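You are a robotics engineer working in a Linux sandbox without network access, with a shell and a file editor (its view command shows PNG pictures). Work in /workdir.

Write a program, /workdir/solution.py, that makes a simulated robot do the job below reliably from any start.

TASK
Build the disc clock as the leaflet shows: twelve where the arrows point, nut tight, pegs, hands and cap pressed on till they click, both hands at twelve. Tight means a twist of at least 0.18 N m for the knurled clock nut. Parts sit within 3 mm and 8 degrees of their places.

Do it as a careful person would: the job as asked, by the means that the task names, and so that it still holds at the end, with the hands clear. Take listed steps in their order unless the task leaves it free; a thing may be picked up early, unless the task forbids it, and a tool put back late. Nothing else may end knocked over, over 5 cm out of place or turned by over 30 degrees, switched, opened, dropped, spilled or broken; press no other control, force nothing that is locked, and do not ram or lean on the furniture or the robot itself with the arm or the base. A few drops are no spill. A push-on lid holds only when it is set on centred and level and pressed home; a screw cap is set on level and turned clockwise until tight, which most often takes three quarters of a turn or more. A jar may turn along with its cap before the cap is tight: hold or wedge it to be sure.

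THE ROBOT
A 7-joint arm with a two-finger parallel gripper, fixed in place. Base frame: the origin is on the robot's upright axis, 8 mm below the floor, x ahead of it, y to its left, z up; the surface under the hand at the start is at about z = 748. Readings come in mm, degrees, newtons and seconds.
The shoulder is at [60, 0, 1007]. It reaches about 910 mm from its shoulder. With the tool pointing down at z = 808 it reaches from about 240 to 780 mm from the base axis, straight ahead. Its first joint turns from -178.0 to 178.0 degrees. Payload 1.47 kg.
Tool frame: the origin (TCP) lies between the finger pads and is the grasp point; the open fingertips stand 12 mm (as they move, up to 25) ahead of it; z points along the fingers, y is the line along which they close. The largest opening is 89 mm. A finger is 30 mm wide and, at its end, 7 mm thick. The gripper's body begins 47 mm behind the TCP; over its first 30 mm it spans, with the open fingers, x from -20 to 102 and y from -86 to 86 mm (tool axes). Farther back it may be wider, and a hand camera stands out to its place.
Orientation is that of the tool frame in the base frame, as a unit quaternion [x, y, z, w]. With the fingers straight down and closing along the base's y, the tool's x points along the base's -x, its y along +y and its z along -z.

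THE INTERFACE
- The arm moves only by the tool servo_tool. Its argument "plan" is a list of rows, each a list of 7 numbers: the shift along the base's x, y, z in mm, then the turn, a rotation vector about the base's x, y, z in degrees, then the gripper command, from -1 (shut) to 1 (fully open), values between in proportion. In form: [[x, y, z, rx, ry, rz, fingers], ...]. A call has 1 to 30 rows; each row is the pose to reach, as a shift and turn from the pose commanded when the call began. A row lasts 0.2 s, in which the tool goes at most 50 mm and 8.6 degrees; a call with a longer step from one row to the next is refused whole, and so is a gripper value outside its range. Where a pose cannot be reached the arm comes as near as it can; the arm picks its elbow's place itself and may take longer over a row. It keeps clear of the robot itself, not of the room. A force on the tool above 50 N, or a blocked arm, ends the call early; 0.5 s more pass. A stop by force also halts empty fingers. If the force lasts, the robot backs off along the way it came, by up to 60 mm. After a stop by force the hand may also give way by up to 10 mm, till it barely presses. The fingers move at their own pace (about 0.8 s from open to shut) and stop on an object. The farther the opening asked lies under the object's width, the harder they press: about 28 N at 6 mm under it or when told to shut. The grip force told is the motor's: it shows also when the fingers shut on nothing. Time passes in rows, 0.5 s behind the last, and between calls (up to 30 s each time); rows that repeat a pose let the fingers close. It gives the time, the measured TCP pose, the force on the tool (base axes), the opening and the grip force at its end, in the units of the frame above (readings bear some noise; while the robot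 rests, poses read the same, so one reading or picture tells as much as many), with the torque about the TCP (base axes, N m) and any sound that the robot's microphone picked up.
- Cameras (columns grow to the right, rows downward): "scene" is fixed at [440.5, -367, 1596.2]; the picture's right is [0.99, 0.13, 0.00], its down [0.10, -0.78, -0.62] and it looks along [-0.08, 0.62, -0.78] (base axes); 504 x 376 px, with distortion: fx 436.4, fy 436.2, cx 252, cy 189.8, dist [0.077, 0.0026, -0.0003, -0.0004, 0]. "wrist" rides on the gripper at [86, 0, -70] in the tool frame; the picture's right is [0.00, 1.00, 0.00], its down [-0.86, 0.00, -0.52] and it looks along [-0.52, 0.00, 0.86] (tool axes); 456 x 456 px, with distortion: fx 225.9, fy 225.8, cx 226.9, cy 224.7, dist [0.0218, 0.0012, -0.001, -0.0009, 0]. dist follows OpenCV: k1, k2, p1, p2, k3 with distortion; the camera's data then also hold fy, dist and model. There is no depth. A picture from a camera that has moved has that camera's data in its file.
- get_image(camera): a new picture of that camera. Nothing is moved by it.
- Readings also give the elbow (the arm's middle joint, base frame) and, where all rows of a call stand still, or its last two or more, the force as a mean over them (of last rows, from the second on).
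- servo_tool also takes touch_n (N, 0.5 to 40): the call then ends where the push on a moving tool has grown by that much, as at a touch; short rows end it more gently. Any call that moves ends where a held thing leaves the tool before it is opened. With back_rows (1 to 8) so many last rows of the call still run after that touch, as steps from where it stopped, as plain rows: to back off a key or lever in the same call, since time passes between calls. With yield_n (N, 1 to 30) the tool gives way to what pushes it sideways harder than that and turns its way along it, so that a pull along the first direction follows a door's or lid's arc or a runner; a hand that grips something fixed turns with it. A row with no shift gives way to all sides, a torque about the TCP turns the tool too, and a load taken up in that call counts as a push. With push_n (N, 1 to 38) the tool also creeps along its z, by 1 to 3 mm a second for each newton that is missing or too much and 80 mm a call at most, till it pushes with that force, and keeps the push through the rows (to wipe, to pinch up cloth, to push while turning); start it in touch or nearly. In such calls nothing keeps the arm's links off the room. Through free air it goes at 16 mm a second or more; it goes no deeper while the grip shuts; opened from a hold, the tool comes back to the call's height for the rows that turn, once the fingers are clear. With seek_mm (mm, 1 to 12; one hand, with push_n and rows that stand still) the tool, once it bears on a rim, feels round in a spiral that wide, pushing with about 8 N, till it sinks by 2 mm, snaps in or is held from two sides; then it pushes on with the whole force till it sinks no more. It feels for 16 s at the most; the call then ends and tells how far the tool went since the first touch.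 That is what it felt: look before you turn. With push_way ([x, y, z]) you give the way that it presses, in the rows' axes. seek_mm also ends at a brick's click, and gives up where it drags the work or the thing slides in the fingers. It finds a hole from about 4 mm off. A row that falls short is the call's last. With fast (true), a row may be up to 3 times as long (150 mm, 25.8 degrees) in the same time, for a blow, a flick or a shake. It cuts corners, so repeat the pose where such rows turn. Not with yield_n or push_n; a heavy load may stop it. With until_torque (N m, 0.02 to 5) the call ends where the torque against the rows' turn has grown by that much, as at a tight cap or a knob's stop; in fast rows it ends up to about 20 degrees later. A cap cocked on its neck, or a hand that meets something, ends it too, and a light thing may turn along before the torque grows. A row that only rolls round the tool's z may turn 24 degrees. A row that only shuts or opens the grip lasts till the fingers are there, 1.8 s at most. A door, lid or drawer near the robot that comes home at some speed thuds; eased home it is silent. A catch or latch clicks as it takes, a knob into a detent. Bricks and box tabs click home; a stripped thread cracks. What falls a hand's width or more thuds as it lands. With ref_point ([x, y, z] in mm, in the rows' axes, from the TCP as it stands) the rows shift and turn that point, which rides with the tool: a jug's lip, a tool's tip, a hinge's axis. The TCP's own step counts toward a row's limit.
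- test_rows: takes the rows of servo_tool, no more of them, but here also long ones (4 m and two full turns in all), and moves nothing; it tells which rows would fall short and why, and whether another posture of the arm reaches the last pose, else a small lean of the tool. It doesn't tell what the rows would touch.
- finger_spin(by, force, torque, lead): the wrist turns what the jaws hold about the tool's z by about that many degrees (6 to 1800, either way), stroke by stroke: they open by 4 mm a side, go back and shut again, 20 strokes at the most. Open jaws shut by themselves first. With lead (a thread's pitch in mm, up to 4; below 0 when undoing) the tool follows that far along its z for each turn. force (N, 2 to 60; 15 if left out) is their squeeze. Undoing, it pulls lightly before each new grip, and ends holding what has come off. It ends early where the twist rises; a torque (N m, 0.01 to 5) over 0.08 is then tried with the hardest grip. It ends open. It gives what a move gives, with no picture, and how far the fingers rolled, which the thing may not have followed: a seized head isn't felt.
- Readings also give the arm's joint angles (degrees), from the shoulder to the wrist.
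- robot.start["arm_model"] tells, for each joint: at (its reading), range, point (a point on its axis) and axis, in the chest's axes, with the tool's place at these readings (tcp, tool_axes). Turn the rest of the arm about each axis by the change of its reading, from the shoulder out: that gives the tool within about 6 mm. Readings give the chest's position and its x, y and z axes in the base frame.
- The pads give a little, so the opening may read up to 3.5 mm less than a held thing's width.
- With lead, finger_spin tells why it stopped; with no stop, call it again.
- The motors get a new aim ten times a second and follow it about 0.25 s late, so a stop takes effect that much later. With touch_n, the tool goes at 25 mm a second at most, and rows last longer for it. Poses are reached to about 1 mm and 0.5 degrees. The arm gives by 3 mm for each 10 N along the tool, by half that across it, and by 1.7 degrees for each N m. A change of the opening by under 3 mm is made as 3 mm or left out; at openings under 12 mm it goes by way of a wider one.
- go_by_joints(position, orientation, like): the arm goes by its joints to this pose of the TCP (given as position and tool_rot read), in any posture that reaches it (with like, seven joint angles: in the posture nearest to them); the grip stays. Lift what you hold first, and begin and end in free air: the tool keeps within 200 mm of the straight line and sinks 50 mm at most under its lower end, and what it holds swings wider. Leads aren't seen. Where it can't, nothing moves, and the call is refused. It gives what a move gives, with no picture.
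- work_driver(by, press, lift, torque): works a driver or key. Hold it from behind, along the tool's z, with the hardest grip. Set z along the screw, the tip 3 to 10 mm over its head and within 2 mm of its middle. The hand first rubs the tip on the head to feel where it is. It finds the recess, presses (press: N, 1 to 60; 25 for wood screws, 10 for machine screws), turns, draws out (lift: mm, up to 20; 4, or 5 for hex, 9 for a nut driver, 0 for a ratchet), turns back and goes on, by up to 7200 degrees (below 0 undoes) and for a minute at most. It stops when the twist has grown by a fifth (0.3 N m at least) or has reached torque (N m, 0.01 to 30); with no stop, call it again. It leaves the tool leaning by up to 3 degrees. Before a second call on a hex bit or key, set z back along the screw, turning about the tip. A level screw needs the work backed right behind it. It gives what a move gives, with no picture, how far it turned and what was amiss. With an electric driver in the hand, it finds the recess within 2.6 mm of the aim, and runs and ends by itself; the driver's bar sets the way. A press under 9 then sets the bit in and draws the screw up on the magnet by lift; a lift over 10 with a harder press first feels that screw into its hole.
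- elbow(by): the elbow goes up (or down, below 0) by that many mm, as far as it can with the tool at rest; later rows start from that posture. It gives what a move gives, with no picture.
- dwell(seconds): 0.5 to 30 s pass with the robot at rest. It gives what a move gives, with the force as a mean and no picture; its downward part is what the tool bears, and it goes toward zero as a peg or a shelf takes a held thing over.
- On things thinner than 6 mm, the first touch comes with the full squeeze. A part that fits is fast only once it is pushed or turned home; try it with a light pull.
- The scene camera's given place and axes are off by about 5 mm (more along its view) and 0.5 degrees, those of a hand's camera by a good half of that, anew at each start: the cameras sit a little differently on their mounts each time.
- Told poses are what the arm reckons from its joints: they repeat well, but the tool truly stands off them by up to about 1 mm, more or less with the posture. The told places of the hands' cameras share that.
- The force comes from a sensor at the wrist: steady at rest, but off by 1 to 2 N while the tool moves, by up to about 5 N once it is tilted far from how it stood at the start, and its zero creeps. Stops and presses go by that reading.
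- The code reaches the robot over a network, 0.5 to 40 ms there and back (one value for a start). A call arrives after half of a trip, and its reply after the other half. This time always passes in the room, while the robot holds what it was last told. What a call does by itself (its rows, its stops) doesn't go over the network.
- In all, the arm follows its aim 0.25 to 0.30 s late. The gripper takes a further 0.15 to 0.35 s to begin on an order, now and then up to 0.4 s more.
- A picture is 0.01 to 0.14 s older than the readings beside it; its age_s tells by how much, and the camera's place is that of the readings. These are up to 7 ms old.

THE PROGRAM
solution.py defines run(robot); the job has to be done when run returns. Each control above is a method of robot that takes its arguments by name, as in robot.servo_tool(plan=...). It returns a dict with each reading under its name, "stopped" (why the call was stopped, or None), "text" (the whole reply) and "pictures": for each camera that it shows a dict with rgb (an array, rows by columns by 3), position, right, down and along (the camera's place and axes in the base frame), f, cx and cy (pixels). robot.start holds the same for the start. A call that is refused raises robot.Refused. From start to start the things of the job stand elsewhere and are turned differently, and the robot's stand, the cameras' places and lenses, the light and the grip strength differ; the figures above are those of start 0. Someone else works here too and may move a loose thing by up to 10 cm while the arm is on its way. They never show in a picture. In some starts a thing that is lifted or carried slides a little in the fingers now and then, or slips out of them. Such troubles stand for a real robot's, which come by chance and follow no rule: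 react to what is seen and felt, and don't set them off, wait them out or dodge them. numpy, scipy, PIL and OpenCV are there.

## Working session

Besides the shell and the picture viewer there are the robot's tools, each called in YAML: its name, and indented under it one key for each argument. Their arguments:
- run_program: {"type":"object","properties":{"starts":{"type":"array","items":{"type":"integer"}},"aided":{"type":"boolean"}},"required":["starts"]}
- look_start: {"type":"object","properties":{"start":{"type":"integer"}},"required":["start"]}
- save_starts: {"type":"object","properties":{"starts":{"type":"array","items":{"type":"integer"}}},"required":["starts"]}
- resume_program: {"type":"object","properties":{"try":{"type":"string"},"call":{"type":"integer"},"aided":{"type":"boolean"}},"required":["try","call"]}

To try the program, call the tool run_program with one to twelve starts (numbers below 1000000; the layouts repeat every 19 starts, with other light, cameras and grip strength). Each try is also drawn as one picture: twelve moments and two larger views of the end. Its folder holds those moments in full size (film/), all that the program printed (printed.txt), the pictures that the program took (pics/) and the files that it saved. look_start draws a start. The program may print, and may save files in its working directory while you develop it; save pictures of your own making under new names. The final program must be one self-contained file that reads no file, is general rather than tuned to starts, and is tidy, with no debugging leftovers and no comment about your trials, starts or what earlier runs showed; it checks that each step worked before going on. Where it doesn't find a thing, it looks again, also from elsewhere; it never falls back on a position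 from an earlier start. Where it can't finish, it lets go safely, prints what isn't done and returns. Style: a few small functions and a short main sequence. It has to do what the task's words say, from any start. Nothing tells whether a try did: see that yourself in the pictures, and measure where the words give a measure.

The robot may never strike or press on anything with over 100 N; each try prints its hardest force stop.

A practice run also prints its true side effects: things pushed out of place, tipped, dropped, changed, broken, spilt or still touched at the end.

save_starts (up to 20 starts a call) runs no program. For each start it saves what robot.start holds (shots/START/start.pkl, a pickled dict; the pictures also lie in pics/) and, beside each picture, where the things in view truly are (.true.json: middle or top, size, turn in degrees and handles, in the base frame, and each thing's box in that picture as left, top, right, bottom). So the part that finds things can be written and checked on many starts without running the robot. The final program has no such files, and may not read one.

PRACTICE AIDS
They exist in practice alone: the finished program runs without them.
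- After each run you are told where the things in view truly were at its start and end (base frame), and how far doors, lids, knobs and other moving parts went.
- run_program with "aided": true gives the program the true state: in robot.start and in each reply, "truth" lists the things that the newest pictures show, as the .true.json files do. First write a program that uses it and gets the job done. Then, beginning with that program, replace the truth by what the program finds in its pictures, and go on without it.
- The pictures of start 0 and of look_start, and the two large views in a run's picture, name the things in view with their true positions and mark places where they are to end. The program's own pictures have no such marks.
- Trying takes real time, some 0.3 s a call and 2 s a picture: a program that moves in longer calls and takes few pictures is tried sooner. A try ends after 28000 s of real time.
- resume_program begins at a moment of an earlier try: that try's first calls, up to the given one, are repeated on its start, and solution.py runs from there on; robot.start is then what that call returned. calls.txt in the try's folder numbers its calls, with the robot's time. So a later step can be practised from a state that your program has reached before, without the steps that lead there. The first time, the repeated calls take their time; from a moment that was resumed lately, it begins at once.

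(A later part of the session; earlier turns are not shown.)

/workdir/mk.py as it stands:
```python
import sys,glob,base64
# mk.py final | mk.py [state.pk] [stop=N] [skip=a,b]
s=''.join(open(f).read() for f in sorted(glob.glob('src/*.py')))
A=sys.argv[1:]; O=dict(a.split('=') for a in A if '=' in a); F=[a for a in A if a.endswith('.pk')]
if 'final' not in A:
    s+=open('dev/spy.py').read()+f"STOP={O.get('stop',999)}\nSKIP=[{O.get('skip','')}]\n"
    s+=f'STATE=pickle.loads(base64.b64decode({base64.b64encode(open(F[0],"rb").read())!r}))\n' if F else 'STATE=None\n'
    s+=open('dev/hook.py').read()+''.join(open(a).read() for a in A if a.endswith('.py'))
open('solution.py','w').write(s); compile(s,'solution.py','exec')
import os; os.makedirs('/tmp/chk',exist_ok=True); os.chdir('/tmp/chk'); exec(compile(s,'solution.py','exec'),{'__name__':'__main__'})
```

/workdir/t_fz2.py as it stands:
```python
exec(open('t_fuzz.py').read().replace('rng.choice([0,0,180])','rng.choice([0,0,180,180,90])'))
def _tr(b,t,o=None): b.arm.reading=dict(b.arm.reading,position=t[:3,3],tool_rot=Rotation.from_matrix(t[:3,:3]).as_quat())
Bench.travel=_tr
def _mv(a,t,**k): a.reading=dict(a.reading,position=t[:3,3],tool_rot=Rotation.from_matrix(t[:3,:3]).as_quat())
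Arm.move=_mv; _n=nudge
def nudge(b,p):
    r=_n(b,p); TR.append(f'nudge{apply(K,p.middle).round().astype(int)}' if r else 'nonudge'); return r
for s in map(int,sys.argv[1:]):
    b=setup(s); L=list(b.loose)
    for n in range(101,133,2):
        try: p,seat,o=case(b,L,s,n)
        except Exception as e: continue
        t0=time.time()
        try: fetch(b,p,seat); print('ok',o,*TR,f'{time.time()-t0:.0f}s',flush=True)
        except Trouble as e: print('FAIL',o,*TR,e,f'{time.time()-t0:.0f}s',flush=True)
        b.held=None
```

```bash
cd /workdir && sed -n 889,900p runs/046_start110/log.txt | cut -c1-420; grep -h 'passed its limit' runs/0[345]*/log.txt | sed 's/.*limit at//' | cut -c1-8 | tr '\n' ' '; grep -A60 "=== mount \[('hour hand" runs/046_start110/log.txt | grep -v '^#' | cut -c1-150; grep -A400 "=== mount \[('minute hand" runs/046_start110/log.txt | grep -v '^#' | cut -c1-150; grep -h 'fit check_clock [hm]' runs/04[16]*/log.txt | cut -c17-100
```

```text
#743 servo {'plan': 4} t1339 [213.1 -71.6  94.4] F [-0.6 -1.   0.2] w 0.0 q [1 0 0]  
#744 servo {'plan': 9, 'touch_n': 2} t1341 [213.3 -71.4  88.6] F [-0.3 -1.1  1.9] w 0.0 q [1 0 0]  stopped in row 9: the force on the tool changed by as much as was asked; the commanded pose now lies on the row's line, as far along as the tool got
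#745 servo {'plan': 6, 'push_n': 4, 'push_way': [-0.3, 0.0, -1.0]} t1343 [212.9 -71.8  87.3] F [-0.1 -0.9  4.5] w 0.0 q [1 0 0]  
#746 servo {'plan': 6, 'push_n': 7, 'push_way': [-0.3, 0.0, -1.0]} t1344 [213.  -71.8  86.5] F [-0.2 -2.   8.3] w 0.0 q [1 0 0]  
#747 servo {'plan': 6, 'push_n': 10, 'push_way': [-0.3, 0.0, -1.0]} t1346 [212.8 -71.6  85.8] F [-0.  -2.2 10.8] w 0.0 q [1 0 0]  
#748 servo {'plan': 6, 'push_n': 13, 'push_way': [-0.3, 0.0, -1.0]} t1348 [212.8 -71.8  84.5] F [ 0.3 -1.6 12.1] w 0.0 q [1 0 0]  
#749 servo {'plan': 6, 'push_n': 16, 'push_way': [-0.3, 0.0, -1.0]} t1350 [212.6 -71.7  84. ] F [ 0.1 -2.8 17.5] w 0.0 q [1 0 0]  
#750 servo {'plan': 6, 'push_n': 19, 'push_way': [-0.3, 0.0, -1.0]} t1351 [212.7 -72.2  81.1] F [-0.5 -1.8  2.3] w 0.0 q [1 0 0]  heard: snap | stops so far: 1, the hardest at 50 N | stopped in row 4: the force on the tool passed its limit at 50 N (the readings are from after the stop); the commanded pose is now the measured one
#751 servo {'plan': 9, 'push_n': 1, 'push_way': [-0.3, 0.0, -1.0]} t1353 [212.7 -72.1  81. ] F [-0.5 -1.3  2.9] w 0.0 q [1 0 0]  stops so far: 1, the hardest at 50 N
 press 19 CLICK [-0.6 -0.8 -7.6] 
=== mount [('brown peg', 8)] call 751 cpu 44 real 1773
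#752 servo {'plan': 2} t1354 [212.9 -72.3 105.6] F [-0.1 -0.6  0.6] w 0.0 q [1 0 0]  stops so far: 1, the hardest at 50 N
 112 N (  52 N (t  52 N (t  50 N (t  102 N (  102 N (  67 N (t  67 N (t  62 N (t  62 N (t  51 N (t  78 N (t  68 N (t  50 N (t  50 N (t  70 N (t  50 N (t  50 N (t  59 N (t  60 N (t  75 N (t  78 N (t  50 N (t  62 N (t  61 N (t  50 N (t === mount [('hour hand', 0)] call 799 cpu 46 real 1908
 fit inspect_spindle nut [ 0.1 -0.2 -0.1]  m0.55
 best_fit hour hand [254.8   0.3  63.9] t0 y89 m0.00
on spindle None
examined hour hand [534.   77.3  14.5] t54 y87 m0.85  im 813
picked sc1.55 o12 lean0 w4.0 at [-31.6   0.2  17. ] 
let go hour hand [ 654.7 -110.    14.6] t14 y85 m1.00 
examined hour hand [ 664.4 -107.8    7.9] t90 y86 m0.88  im 833
picked sc1.92 o12 lean0 w7.3 at [-12.9  -0.   18.2] 
=== mount [('minute hand', 0)] call 899 cpu 49 real 2110
 fit inspect_spindle nut [ 0.1  1.1 -0.4]  m0.49
 best_fit minute hand [254.5   0.2  76.4] t180 y90 m0.00
on spindle None
examined minute hand [572.1  58.5  17.5] t0 y90 m0.75  im 914
picked sc1.00 o12 lean0 w16.1 at [ 0.  -0.  22.5] 
 fit insert minute hand [-0.  -0.1 -0. ]  m0.67
 slide (10,)  [254.5   0.8  69.7] 
let go minute hand [254.2  -1.1  73.3] t0 y90 m1.00 
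 fit inspect_spindle nut [-0.1 -1.   0.4]  m0.60
 best_fit minute hand [254.5  -0.6  73.4] t6 y92 m0.74
on spindle minute hand [254.5  -0.6  73.4] t6 y92 m0.74
 press 16 CLICK [-0.3 -0.1 -1.2] 
=== mount [('cap', 0)] call 949 cpu 50 real 2226
 fit inspect_spindle nut [0.2 0.2 0.4]  m0.56
 best_fit cap [254.4   0.3  85.7] t0 y89 m0.08
on spindle None
examined cap [491.3  63.7  10.1] t0 y-108 m0.82  im 963
picked sc1.00 o12 lean0 w12.8 at [-0.1  0.  22.3] 
 fit insert cap [ 0.   0.1 -0. ]  m0.77
 slide (10,)  [255.    0.6  77.1] 
let go cap [254.7  -0.7  81.4] t0 y-71 m1.00 
 fit inspect_spindle nut [ 0.3 -0.3 -0.3]  m0.52
 best_fit cap [254.7  -0.4  81. ] t0 y101 m0.67
on spindle cap [254.7  -0.4  81. ] t0 y101 m0.67
 press 19 CLICK [ 0.4 -0.1 -0.3] 
 fit check_clock red peg [ 2.6 -0.3 -0.3] [-0.  -0.   3.2] m0.84
 fit check_clock red peg [ 0.4 -2.2 -0.2] [-0.   0.  -2.1] m0.92
 fit check_clock red peg [ 0.9 -0.8 -0.4] [ 0.   0.  -3.9] m0.93
 fit check_clock red peg [ 0.  -0.2 -0.2] [-0.   0.   0.7] m0.91
 fit check_clock brown peg [ 0.9 -0.7 -0.1]  m0.87
 fit check_clock brown peg [ 0.3 -0.3 -0.3]  m0.84
 fit check_clock brown peg [-0.9 -0.9 -0.6] [-0.   0.   3.4] m0.87
 fit check_clock brown peg [ 0.5 -0.3 -0.1] [-0.   0.  -1.4] m0.86
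 fit check_clock brown peg [-0.3 -1.1 -0.5] [-0.  -0.   1.9] m0.87
 fit check_clock brown peg [ 0.1 -0.7 -0.5] [0.  0.  4.5] m0.86
 fit check_clock brown peg [-0.  -0.7 -0.5] [0.  0.  1.1] m0.87
 fit check_clock brown peg [ 0.2 -0.7 -0.6] [ 0.  0. -1.] m0.87
 fit check_clock hour hand [ 1.6 -0.3  2.4] [-0.  -0.  -3.6] m0.43
 fit check_clock minute hand [ 1.  -1.1 -0.3] [-0. -0.  3.] m0.70
 fit check_clock cap [-0.2  0.1 -1.6] [ 0.  -0.   3.9] m0.62
END call 1005 cpu 52 real 2348
 hour hand [ 0.6  0.8 -0.2] [-0.  -0.   0.7] m0.17
 minute hand [ 0.4 -0.3 -0.9]  m0.62
 hour hand [ 0.3  0.3 -0.1] [ 0.  -0.   0.6] m0.19
 minute hand [-0.3 -0.4 -0.4] [ 0. -0.  2.] m0.64
 hour hand [0.1 1.  0. ] [ 0.  -0.   1.2] m0.25
 minute hand [ 0.3  0.2 -0.4] [ 0. -0.  1.] m0.63
 hour hand [-0.1  0.1  0.1] [-0.   0.  -2.5] m0.23
 minute hand [ 0.4 -1.   0.8] [-0.  -0.  -0.9] m0.69
 hour hand [0.5 0.8 1.1] [-0.   0.  -0.6] m0.19
 minute hand [0.7 0.2 0. ]  m0.70
 hour hand [-0.1  0.5 -0. ]  m0.28
 minute hand [-0.  -0.7 -0.3] [-0. -0.  1.] m0.59
 hour hand [-0.4 -0.   0.2]  m0.16
 minute hand [-0.7 -0.6  0.1] [ 0.  -0.  -0.9] m0.64
 hour hand [ 1.6 -0.3  2.4] [-0.  -0.  -3.6] m0.43
 minute hand [ 1.  -1.1 -0.3] [-0. -0.  3.] m0.70
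 hour hand [0.2 0.3 0.7]  m0.23
 minute hand [-0.4 -0.8  0.3] [ 0.  -0.   1.4] m0.61
 hour hand [-0.5  0.3 -1.2] [-0.   0.   0.9] m0.16
 minute hand [-0.1  0.1 -1. ] [ 0.  -0.   2.2] m0.63
 hour hand [-0.3  0.1  0.1] [-0.   0.  -0.6] m0.13
 minute hand [-0.4 -1.  -0.3]  m0.63
 hour hand [ 0.9  0.1 -0.3] [ 0.  -0.   2.9] m0.17
 minute hand [ 0.3 -0.1  0.2] [ 0.  -0.   2.4] m0.63
 hour hand [ 0.1  0.2 -0.2] [ 0.   0.  -0.6] m0.28
 minute hand [-0.2 -0.9 -0.7] [-0.  -0.   1.5] m0.63
```

```bash
cd /workdir && grep 'passed its limit' runs/0[345]*/log.txt | sed "s/runs.//; s/.log.txt:/ /; s/} t.*limit at/}/; s/ N (.*//; s/'//g; s/, push_way[^]]*\]//; s/{like.*}//" | cut -c1-110; ./S 046_start110 850 899 170 | grep -v 'w 88'
```

```text
030_start48 #448 servo {plan: 7, push_n: 38, yield_n: 1} 112
031_start48 #444 servo {plan: 11} 52
031_start48 #449 servo {plan: 13} 52
036_start13 #224 servo {plan: 6, push_n: 22} 50
038_start11 #921 servo {plan: 2} 102
038_start11 !!! TROUBLE stopped in row 2: the force on the tool passed its limit at 102
039_start74 #1111 go_by  67
039_start74 !!! TROUBLE the force on the tool passed its limit at 67
041_start102 #173 servo {plan: 5} 62
041_start102 !!! TROUBLE stopped in row 5: the force on the tool passed its limit at 62
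041_start102 #175 servo {plan: 30, touch_n: 3} 51
042_start106 #141 servo {plan: 4} 78
042_start106 #147 servo {plan: 4} 68
042_start106 #155 servo {plan: 4} 50
042_start106 #162 servo {plan: 4} 50
042_start106 #171 servo {plan: 4} 70
042_start106 #178 servo {plan: 4} 50
042_start106 #186 servo {plan: 4} 50
042_start106 #193 servo {plan: 4} 59
042_start106 #201 servo {plan: 4} 60
042_start106 #208 servo {plan: 4} 75
042_start106 #216 servo {plan: 4} 78
042_start106 #225 servo {plan: 4} 50
042_start106 #234 servo {plan: 4} 62
042_start106 #243 servo {plan: 4} 61
046_start110 #750 servo {plan: 6, push_n: 19} 50
#850 go_by t1507 [ 99.1 117.5 211.5] F [-0.7 -0.2 0.2] w 7.3 stops so far: 1, the hardest at 50 N
#851 servo {plan: 11} t1510 [ 97.5 117.9 40.7] F [-0. -0.9 0.2] w 7.3 stops so far: 1, the hardest at 50 N
#852 servo {plan: 15, touch_n: 3} t1514 [ 98.8 117.6 27.1] F [-0.6 -0.5 0.6] w 7.3 stops so far: 1, the hardest at 50 N
#853 servo {plan: 3} t1515 [ 98.8 117.7 27.4] F [-0.1 -0.4 1.4] w 14.3 stops so far: 1, the hardest at 50 N
let go hour hand [115. 111.2 13.2] t50 y113 m1.00 
#854 servo {plan: 9} t1518 [ 84.5 110.5 46.1] F [-0. -0.8 -0.2] w 14.3 stops so far: 1, the hardest at 50 N
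#855 servo {plan: 3} t1519 [ 84.1 110.2 96.1] F [-0.6 -0.4 0.3] w 14.3 stops so far: 1, the hardest at 50 N
examined hour hand [112.5 108.9 3.1] t0 y111 m0.91 im 862
#863 servo {plan: 3} t1531 [ 91.2 106.4 65.8] F [-0. -0.7 0.2] w 24.0 stops so far: 1, the hardest at 50 N
#864 go_by t1534 [109.6 115. 60.6] F [-0.1 -0.4 0.2] w 24.0 stops so far: 1, the hardest at 50 N
#865 servo {plan: 9, touch_n: 5} t1536 [109.8 115.5 28.7] F [-0.3 -0.9 0.5] w 24.0 stops so far: 1, the hardest at 50 N
#866 servo {plan: 3} t1537 [109.8 115.5 28.7] F [-0.3 -0.9 0.3] w 16.1 stops so far: 1, the hardest at 50 N
picked sc0.37 o8 lean12 w16.1 at [-12.2 0. 23.6] 
#867 servo {plan: 2} t1538 [110.6 114.9 54.2] F [ 0.2 -0.3 -0.1] w 16.1 stops so far: 1, the hardest at 50 N
#868 go_by t1540 [151.2 96.2 85. ] F [-0.2 -0.7 -0.1] w 16.1 stops so far: 1, the hardest at 50 N
#869 go_by t1541 [189.6 70.9 112.9] F [-0.1 -1.1 0.3] w 16.1 stops so far: 1, the hardest at 50 N
#870 go_by t1542 [224.5 40.5 135.2] F [-0.1 -0.3 0.3] w 16.1 stops so far: 1, the hardest at 50 N
#871 go_by t1543 [254.7 7.9 154.3] F [-0.4 -1.2 0.1] w 16.1 stops so far: 1, the hardest at 50 N
#872 servo {plan: 4} t1545 [255.2 6. 129.7] F [ 0.1 -0.6 0.3] w 16.1 stops so far: 1, the hardest at 50 N
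 fit insert hour hand [-0. 0.4 0.1] [ 0.3 0. -1.3] m0.70
#874 servo {plan: 6} t1547 [254.7 7.5 115.9] F [-0.2 -1. 0.4] w 16.1 stops so far: 1, the hardest at 50 N
#875 servo {plan: 18, touch_n: 3} t1550 [254.7 7.7 95.2] F [-0. -0.7 0.3] w 16.1 stops so far: 1, the hardest at 50 N | stopped in row 16: touch
#876 servo {plan: 7, push_n: 10, yield_n: 1} t1552 [254.8 7.8 90.2] F [-0.4 -2. 8.9] w 16.1 stops so far: 1, the hardest at 50 N
#877 servo {plan: 7, push_n: 1, yield_n: 1} t1554 [254.5 7. 90.4] F [ 0. -1.2 3.3] w 16.1 stops so far: 1, the hardest at 50 N
 slide (10,) [254.8 0.8 61.1] 
#878 servo {plan: 3} t1556 [254.6 7.3 89.6] F [ 0.1 -0.3 0.2] w 24.0 stops so far: 1, the hardest at 50 N
let go hour hand [254.5 -0.1 64.8] t0 y89 m1.00 
#879 servo {plan: 2} t1557 [254.3 6.3 114.5] F [-0.3 -0.9 0. ] w 24.0 stops so far: 1, the hardest at 50 N
 fit inspect_spindle nut [-0.3 0.1 0.8] m0.45
 best_fit hour hand [254.8 0. 67.2] t7 y86 m0.76
on spindle hour hand [254.8 0. 67.2] t7 y86 m0.76
#887 servo {plan: 3} t1569 [273.9 -7.8 129.6] F [-0.2 -0.4 0.2] w 9.7 stops so far: 1, the hardest at 50 N
#888 go_by t1572 [255. -0.5 126.4] F [ 0.1 -0.5 0.2] w 9.7 stops so far: 1, the hardest at 50 N
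#889 servo {plan: 4} t1573 [254.8 -0.6 101.7] F [-0. -0.6 0.4] w 9.7 stops so far: 1, the hardest at 50 N
#890 servo {plan: 10, touch_n: 2} t1576 [254.7 -0.7 94.3] F [ 0.1 -0.9 0.5] w 9.7 stops so far: 1, the hardest at 50 N | stopped in row 10: touch
#891 servo {plan: 6, push_n: 4} t1577 [254.7 -0.4 94.1] F [ 0.2 -1.1 5.1] w 9.7 stops so far: 1, the hardest at 50 N
#892 servo {plan: 6, push_n: 7} t1579 [254.7 -0.2 94. ] F [ 0.1 -2.9 7.9] w 9.7 stops so far: 1, the hardest at 50 N
#893 servo {plan: 6, push_n: 10} t1581 [254.6 -0. 94.1] F [ 0. -3.5 12.8] w 9.7 stops so far: 1, the hardest at 50 N
#894 servo {plan: 6, push_n: 13} t1582 [254.6 0.2 94. ] F [ 0.3 -2.8 14. ] w 9.7 stops so far: 1, the hardest at 50 N
#895 servo {plan: 6, push_n: 16} t1584 [254.6 0.3 93.9] F [ 0.2 -3.2 17.2] w 9.7 stops so far: 1, the hardest at 50 N
#896 servo {plan: 6, push_n: 19} t1586 [254.6 0.5 93.8] F [-0.4 -5.3 21.4] w 9.7 stops so far: 1, the hardest at 50 N
#897 servo {plan: 6, push_n: 22} t1588 [254.5 -0.1 92.5] F [-0.6 -5.1 25.1] w 9.9 heard: snap | stops so far: 1, the hardest at 50 N
#898 servo {plan: 9, push_n: 1} t1590 [254.5 -0.6 93. ] F [ 0.3 -0.5 0.4] w 9.7 stops so far: 1, the hardest at 50 N
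 press 22 CLICK [-0.2 0. -1.3] 
#899 servo {plan: 3} t1592 [254.6 -0.6 92.6] F [ 0.3 -0.4 0.2] w 19.6 stops so far: 1, the hardest at 50 N
=== mount [(minute hand, 0)] call 899 cpu 49 real 2110
```

```bash
cd /workdir && ./S 038_start11 912 922 170 | cut -c1-170
```

```text
#912 go_by t1704 [524.9 -75.1 70.7] F [-0.1 0.5 0.1] w 25.9 <brown [524.6 -75.9 14.4] in[-0.8 0.5 56.3] tilt 0/0> 
#913 servo {plan: 10, touch_n: 5} t1706 [525.2 -75.3 38.6] F [-0.3 0.4 0.5] w 25.9 <brown [524.6 -75.9 14.4] in[-0.8 0. 24.2] tilt 0/0> 
#914 servo {plan: 3} t1708 [525.2 -75.3 38.6] F [-0.2 0.3 0.4] w 14.1 <brown [524.6 -75.9 15.4] in[-0.8 0. 23.2] tilt 0/0> 
picked sc1.16 o12 lean0 w14.1 at [-0.4 -0. 20.6] <true[-0.3 -0.4 -0.1] t0>
#915 servo {plan: 2} t1709 [525. -75.4 63.8] F [0.1 0.5 0.1] w 14.1 <brown [524.6 -75.9 40.4] in[-0.6 0.1 23.4] tilt 0/0> 
#916 go_by t1710 [294.2 -72.9 99.5] F [0.2 0.7 0.1] w 14.1 <brown [294.5 -73.7 76.4] in[-0.6 0.5 23.1] tilt 0/0> 
 fit find_hole hole [ 1.5 0.5 -0. ] m0.95
 fit insert brown peg [-0.2 -0.5 -0. ] m0.39
#918 servo {plan: 6} t1712 [296.4 -72.9 85.5] F [-0.2 0.5 0.3] w 14.1 <brown [296.5 -73.8 62.4] in[-0.8 0.5 23.1] tilt 0/0> 
#919 servo {plan: 10, touch_n: 3} t1714 [296.7 -72.6 77.8] F [-2.3 1.5 2.1] w 14.1 <brown [296.5 -72.8 54.4] in[-0.3 -0.1 23.4] tilt 0/0> stopped in row 9: touch
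#920 servo {plan: 3} t1716 [297.8 -72.9 77. ] F [-0.1 0.6 0.1] w 21.5 <brown [299.5 -73.9 55.4] in[-0.2 2. 21.6] tilt 19/0> 
let go brown peg [296.5 -72.9 57.2] t0 y118 m1.00 <true[ 3. -1. 0.7] t19>
REL A bro F -0.2 -2.4 2.0 foot 6.2 dz 1 t 0 19 POP 920
#921 servo {plan: 2} t1717 [297.6 -72.9 89.3] F [-0.1 0.5 0.2] w 21.5 <brown [297.8 -65.8 63.4] in[ 6.5 -2.8 25.9] tilt 131/0> stops so far: 1, the hardest at 102 N | sto
!!! TROUBLE stopped in row 2: the force on the tool passed its limit at 102 N (the readings are from after the stop)
#922 servo {plan: 2} t1718 [297.7 -73.3 113.9] F [0.2 0.6 0.2] w 21.5 <brown [289.8 -64.5 52.4] in[ 4.5 -10.7 61.5] tilt 91/0> stops so far: 1, the hardest at 102 N
```

```bash
cd /workdir; python mk.py && echo built
```

```text
built
```

run_program:
  starts: [119,120]

```text
start 119: the program ran to its end; ended at 1650 s after 1018 calls; force stops 0; side effects: none; picture: runs/056_start119/film.png
truly, at the start (base frame, mm): clock face middle [239.0, 538.0, 766.0], turned -40.0 degrees; brown centre disc middle [649.0, 349.0, 750.0], turned -38.0 degrees; small brown peg middle [307.0, 260.0, 740.0], turned -168.0 degrees; small brown peg middle [525.0, 139.0, 748.0], turned -40.0 degrees; small brown peg middle [531.0, 87.0, 740.0], turned 160.0 degrees; small brown peg middle [602.0, 75.0, 748.0], turned -40.0 degrees; small brown peg middle [386.0, 245.0, 740.0], turned 37.0 degrees; small brown peg middle [556.0, 177.0, 748.0], turned -40.0 degrees; small brown peg middle [595.0, 145.0, 748.0], turned -40.0 degrees; small brown peg middle [633.0, 113.0, 748.0], turned -40.0 degrees; large red peg middle [576.0, 270.0, 743.0], turned 161.0 degrees; large red peg middle [588.0, 216.0, 748.0], turned -40.0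 degrees; large red peg middle [627.0, 184.0, 748.0], turned -40.0 degrees; large red peg middle [665.0, 152.0, 748.0], turned -40.0 degrees; knurled clock nut middle [609.0, 303.0, 751.0], turned -43.0 degrees; short blue hour hand middle [697.0, 264.0, 751.0], turned -43.0 degrees
truly, at the end (base frame, mm): clock face middle [435.0, 375.0, 771.0], turned -41.0 degrees; brown centre disc middle [435.0, 374.0, 782.0], turned -13.0 degrees; small brown peg middle [516.0, 358.0, 782.0], turned -91.0 degrees; small brown peg middle [408.0, 453.0, 782.0], turned 1.0 degrees; small brown peg middle [451.0, 456.0, 782.0], turned 164.0 degrees; small brown peg middle [353.0, 391.0, 782.0], turned -7.0 degrees; small brown peg middle [513.0, 401.0, 782.0], turned -64.0 degrees; small brown peg middle [462.0, 296.0, 782.0], turned -21.0 degrees; small brown peg middle [419.0, 293.0, 782.0], turned -19.0 degrees; small brown peg middle [356.0, 348.0, 782.0], turned -7.0 degrees; large red peg middle [490.0, 437.0, 782.0], turned 166.0 degrees; large red peg middle [497.0, 320.0, 782.0], turned -22.0 degrees; large red peg middle [380.0, 312.0, 782.0], turned -13.0 degrees; large red peg middle [372.0, 429.0, 782.0], turned 3.0 degrees; knurled clock nut middle [435.0, 375.0, 789.0], turned -39.0 degrees; short blue hour hand middle [448.0, 389.0, 798.0], turned -42.0 degrees

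start 120: the program ran to its end; ended at 2253 s after 1343 calls; force stops 1, the hardest at 50 N; side effects: none; picture: runs/056_start120/film.png
truly, at the start (base frame, mm): clock face middle [121.0, 515.0, 780.0], turned -39.0 degrees; brown centre disc middle [533.0, 334.0, 765.0], turned -39.0 degrees; small brown peg middle [327.0, 183.0, 755.0], turned -85.0 degrees; small brown peg middle [393.0, 88.0, 755.0], turned -94.0 degrees; small brown peg middle [430.0, 56.0, 755.0], turned -159.0 degrees; small brown peg middle [506.0, 26.0, 755.0], turned -42.0 degrees; small brown peg middle [251.0, 232.0, 755.0], turned 101.0 degrees; small brown peg middle [444.0, 159.0, 763.0], turned -39.0 degrees; small brown peg middle [483.0, 128.0, 763.0], turned -39.0 degrees; small brown peg middle [573.0, 96.0, 755.0], turned -173.0 degrees; large red peg middle [422.0, 294.0, 757.0], turned 110.0 degrees; large red peg middle [475.0, 198.0, 763.0], turned -39.0 degrees; large red peg middle [528.0, 209.0, 757.0], turned -32.0 degrees; large red peg middle [633.0, 120.0, 757.0], turned -3.0 degrees; knurled clock nut middle [494.0, 285.0, 766.0], turned -39.0 degrees; short blue hour hand middle [587.0, 238.0, 760.0], turned -42.0 degrees
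truly, at the end (base frame, mm): clock face middle [319.0, 354.0, 786.0], turned -39.0 degrees; brown centre disc middle [319.0, 354.0, 796.0], turned -15.0 degrees; small brown peg middle [397.0, 384.0, 796.0], turned -71.0 degrees; small brown peg middle [332.0, 436.0, 796.0], turned -44.0 degrees; small brown peg middle [349.0, 277.0, 796.0], turned -142.0 degrees; small brown peg middle [306.0, 272.0, 796.0], turned -53.0 degrees; small brown peg middle [401.0, 341.0, 796.0], turned -60.0 degrees; small brown peg middle [242.0, 325.0, 797.0], turned 2.0 degrees; small brown peg middle [237.0, 367.0, 796.0], turned 6.0 degrees; small brown peg middle [290.0, 432.0, 796.0], turned -63.0 degrees; large red peg middle [372.0, 418.0, 796.0], turned -86.0 degrees; large red peg middle [383.0, 302.0, 796.0], turned -25.0 degrees; large red peg middle [267.0, 290.0, 796.0], turned -24.0 degrees; large red peg middle [255.0, 407.0, 796.0], turned 51.0 degrees; knurled clock nut middle [320.0, 354.0, 803.0], turned 151.0 degrees; short blue hour hand middle [331.0, 371.0, 813.0], turned -36.0 degrees
```

```bash
cd /workdir && ./T 056; grep -h '^ start' runs/056*/log.txt | cut -c1-120; grep -h 'passed its' runs/056*/log.txt | cut -c1-200; cat runs/056*/printed.txt; grep -h find_face runs/056*/log.txt; ls runs/056_start119/film | head -20
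```

```text
## 056_start119: survey mount_face cen0@77 nut0@120 red12@182 red3@227 red6@276 red9@326 bro1@385 bro2@489 bro11@563 bro4@636 bro10@694 bro5@748 bro7@797 bro8@848 hou0@901 min0@932 cap0@982 END call 1018 cpu 55 real 1956 
## 056_start120: survey mount_face !fingers missed the red peg#58 !red peg is not where it was#66 cen0@162 nut0@203 !nut slipped out#221 red12@322 red3@404 red6@450 red9@505 bro1@563 bro2@639 bro11@711 bro4@804 bro10@896 bro5@968 bro7@1059 bro8@1109 hou0@1160 min0@1229 cap0@1287 END call 1343 cpu 111 real 2492 
 start True  6.1:1.8/0.4 4.5:3.9/1.0 6.7:1.1/0.1 [0.  0.3]
 start True  7.5:1.1/1.1 5.5:4.1/1.3 7.0:1.2/0.3 [0.1 0. ]
 start True  6.5:1.5/0.4 4.9:3.6/0.8 6.7:1.3/0.3 [ 0.5 -0.2]
 start True  7.1:2.3/1.8 6.5:1.5/0.9 5.1:4.0/1.3 6.5:1.5/0.1 [-0.7  0.3]
 start True  6.9:2.3/0.3 5.7:3.7/0.8 7.2:1.2/0.1 [-0.2  0.5]
 start True  6.8:1.5/0.2 5.4:3.9/1.1 6.8:1.4/0.4 [0.  0.3]
 start True  6.9:1.5/0.3 5.3:3.9/1.1 7.0:1.4/0.4 [-0.1  0.4]
 start True  7.4:1.4/1.9 7.0:1.1/0.2 5.1:3.6/0.3 6.0:0.7/0.3 [-0.7  0.3]
 start True  7.7:1.5/2.4 6.8:1.8/0.4 5.4:3.4/0.6 7.3:0.6/0.4 [-0.1  0.8]
 start True  5.9:1.5/0.1 4.3:4.0/0.9 5.9:1.4/0.5 [0.2 0.3]
 start True  6.8:1.6/1.1 5.0:3.4/1.1 6.5:0.8/0.5 [-0.1  0.1]
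 start True  6.6:2.1/0.1 5.6:4.0/1.1 7.1:1.1/0.1 [-0.3  0.4]
 start True  6.8:1.3/0.1 5.2:3.4/0.8 7.2:0.7/0.2 [ 0.1 -0.1]
 start True  6.1:2.0/0.2 4.8:4.2/1.2 6.6:0.9/0.3 [ 0.  -0.4]
 start True  6.5:1.2/1.4 6.8:1.7/0.3 5.5:3.6/0.8 6.9:1.2/0.2 [0.8 0.2]
 start True  6.5:1.6/1.7 5.8:1.4/0.3 4.1:5.1/1.4 6.5:1.0/0.1 [ 0.1 -0.5]
 start True  7.0:1.8/0.4 5.9:3.4/0.6 7.0:1.5/0.4 [0.  0.2]
 start True  7.2:1.2/0.9 5.6:4.2/1.0 7.2:1.3/0.6 [0.3 0.3]
 start True  6.7:1.4/0.5 5.3:3.3/0.6 6.9:1.1/0.1 [0.1 0.2]
 start True  6.8:1.5/0.4 5.6:3.4/0.8 6.6:1.2/0.2 [0.1 0.1]
 start True  6.4:1.2/0.7 4.5:3.9/1.0 6.2:1.3/0.3 [0.4 0.4]
 start True  6.6:1.6/0.1 5.3:3.7/0.7 6.7:0.7/0.1 [0.2 0.5]
 start True  5.7:1.2/0.2 3.7:4.7/1.7 4.2:0.8/0.5 [ 0.4 -0. ]
 start True  5.9:1.3/0.1 4.3:3.4/0.7 6.2:0.9/0.3 [-0.   0.2]
#504 servo {'plan': 6, 'push_n': 19, 'push_way': [-0.2, -0.2, -1.0]} t926 [253.5 -84.4  81.8] F [-1.4  0.6  2.3] w 0.0 q [ 4  1 -1]  heard: snap | stops so far: 1, the hardest at 50 N | stopped in row
 fit find_face dial [ 3.   3.3 -2.7]  m0.96
 fit find_face dial [2.2 0.2 0.3]  m0.95
00_0s.png
01_36s.png
02_94s.png
03_136s.png
04_209s.png
05_399s.png
06_610s.png
07_835s.png
08_1029s.png
09_1202s.png
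10_1479s.png
11_1650s.png
```

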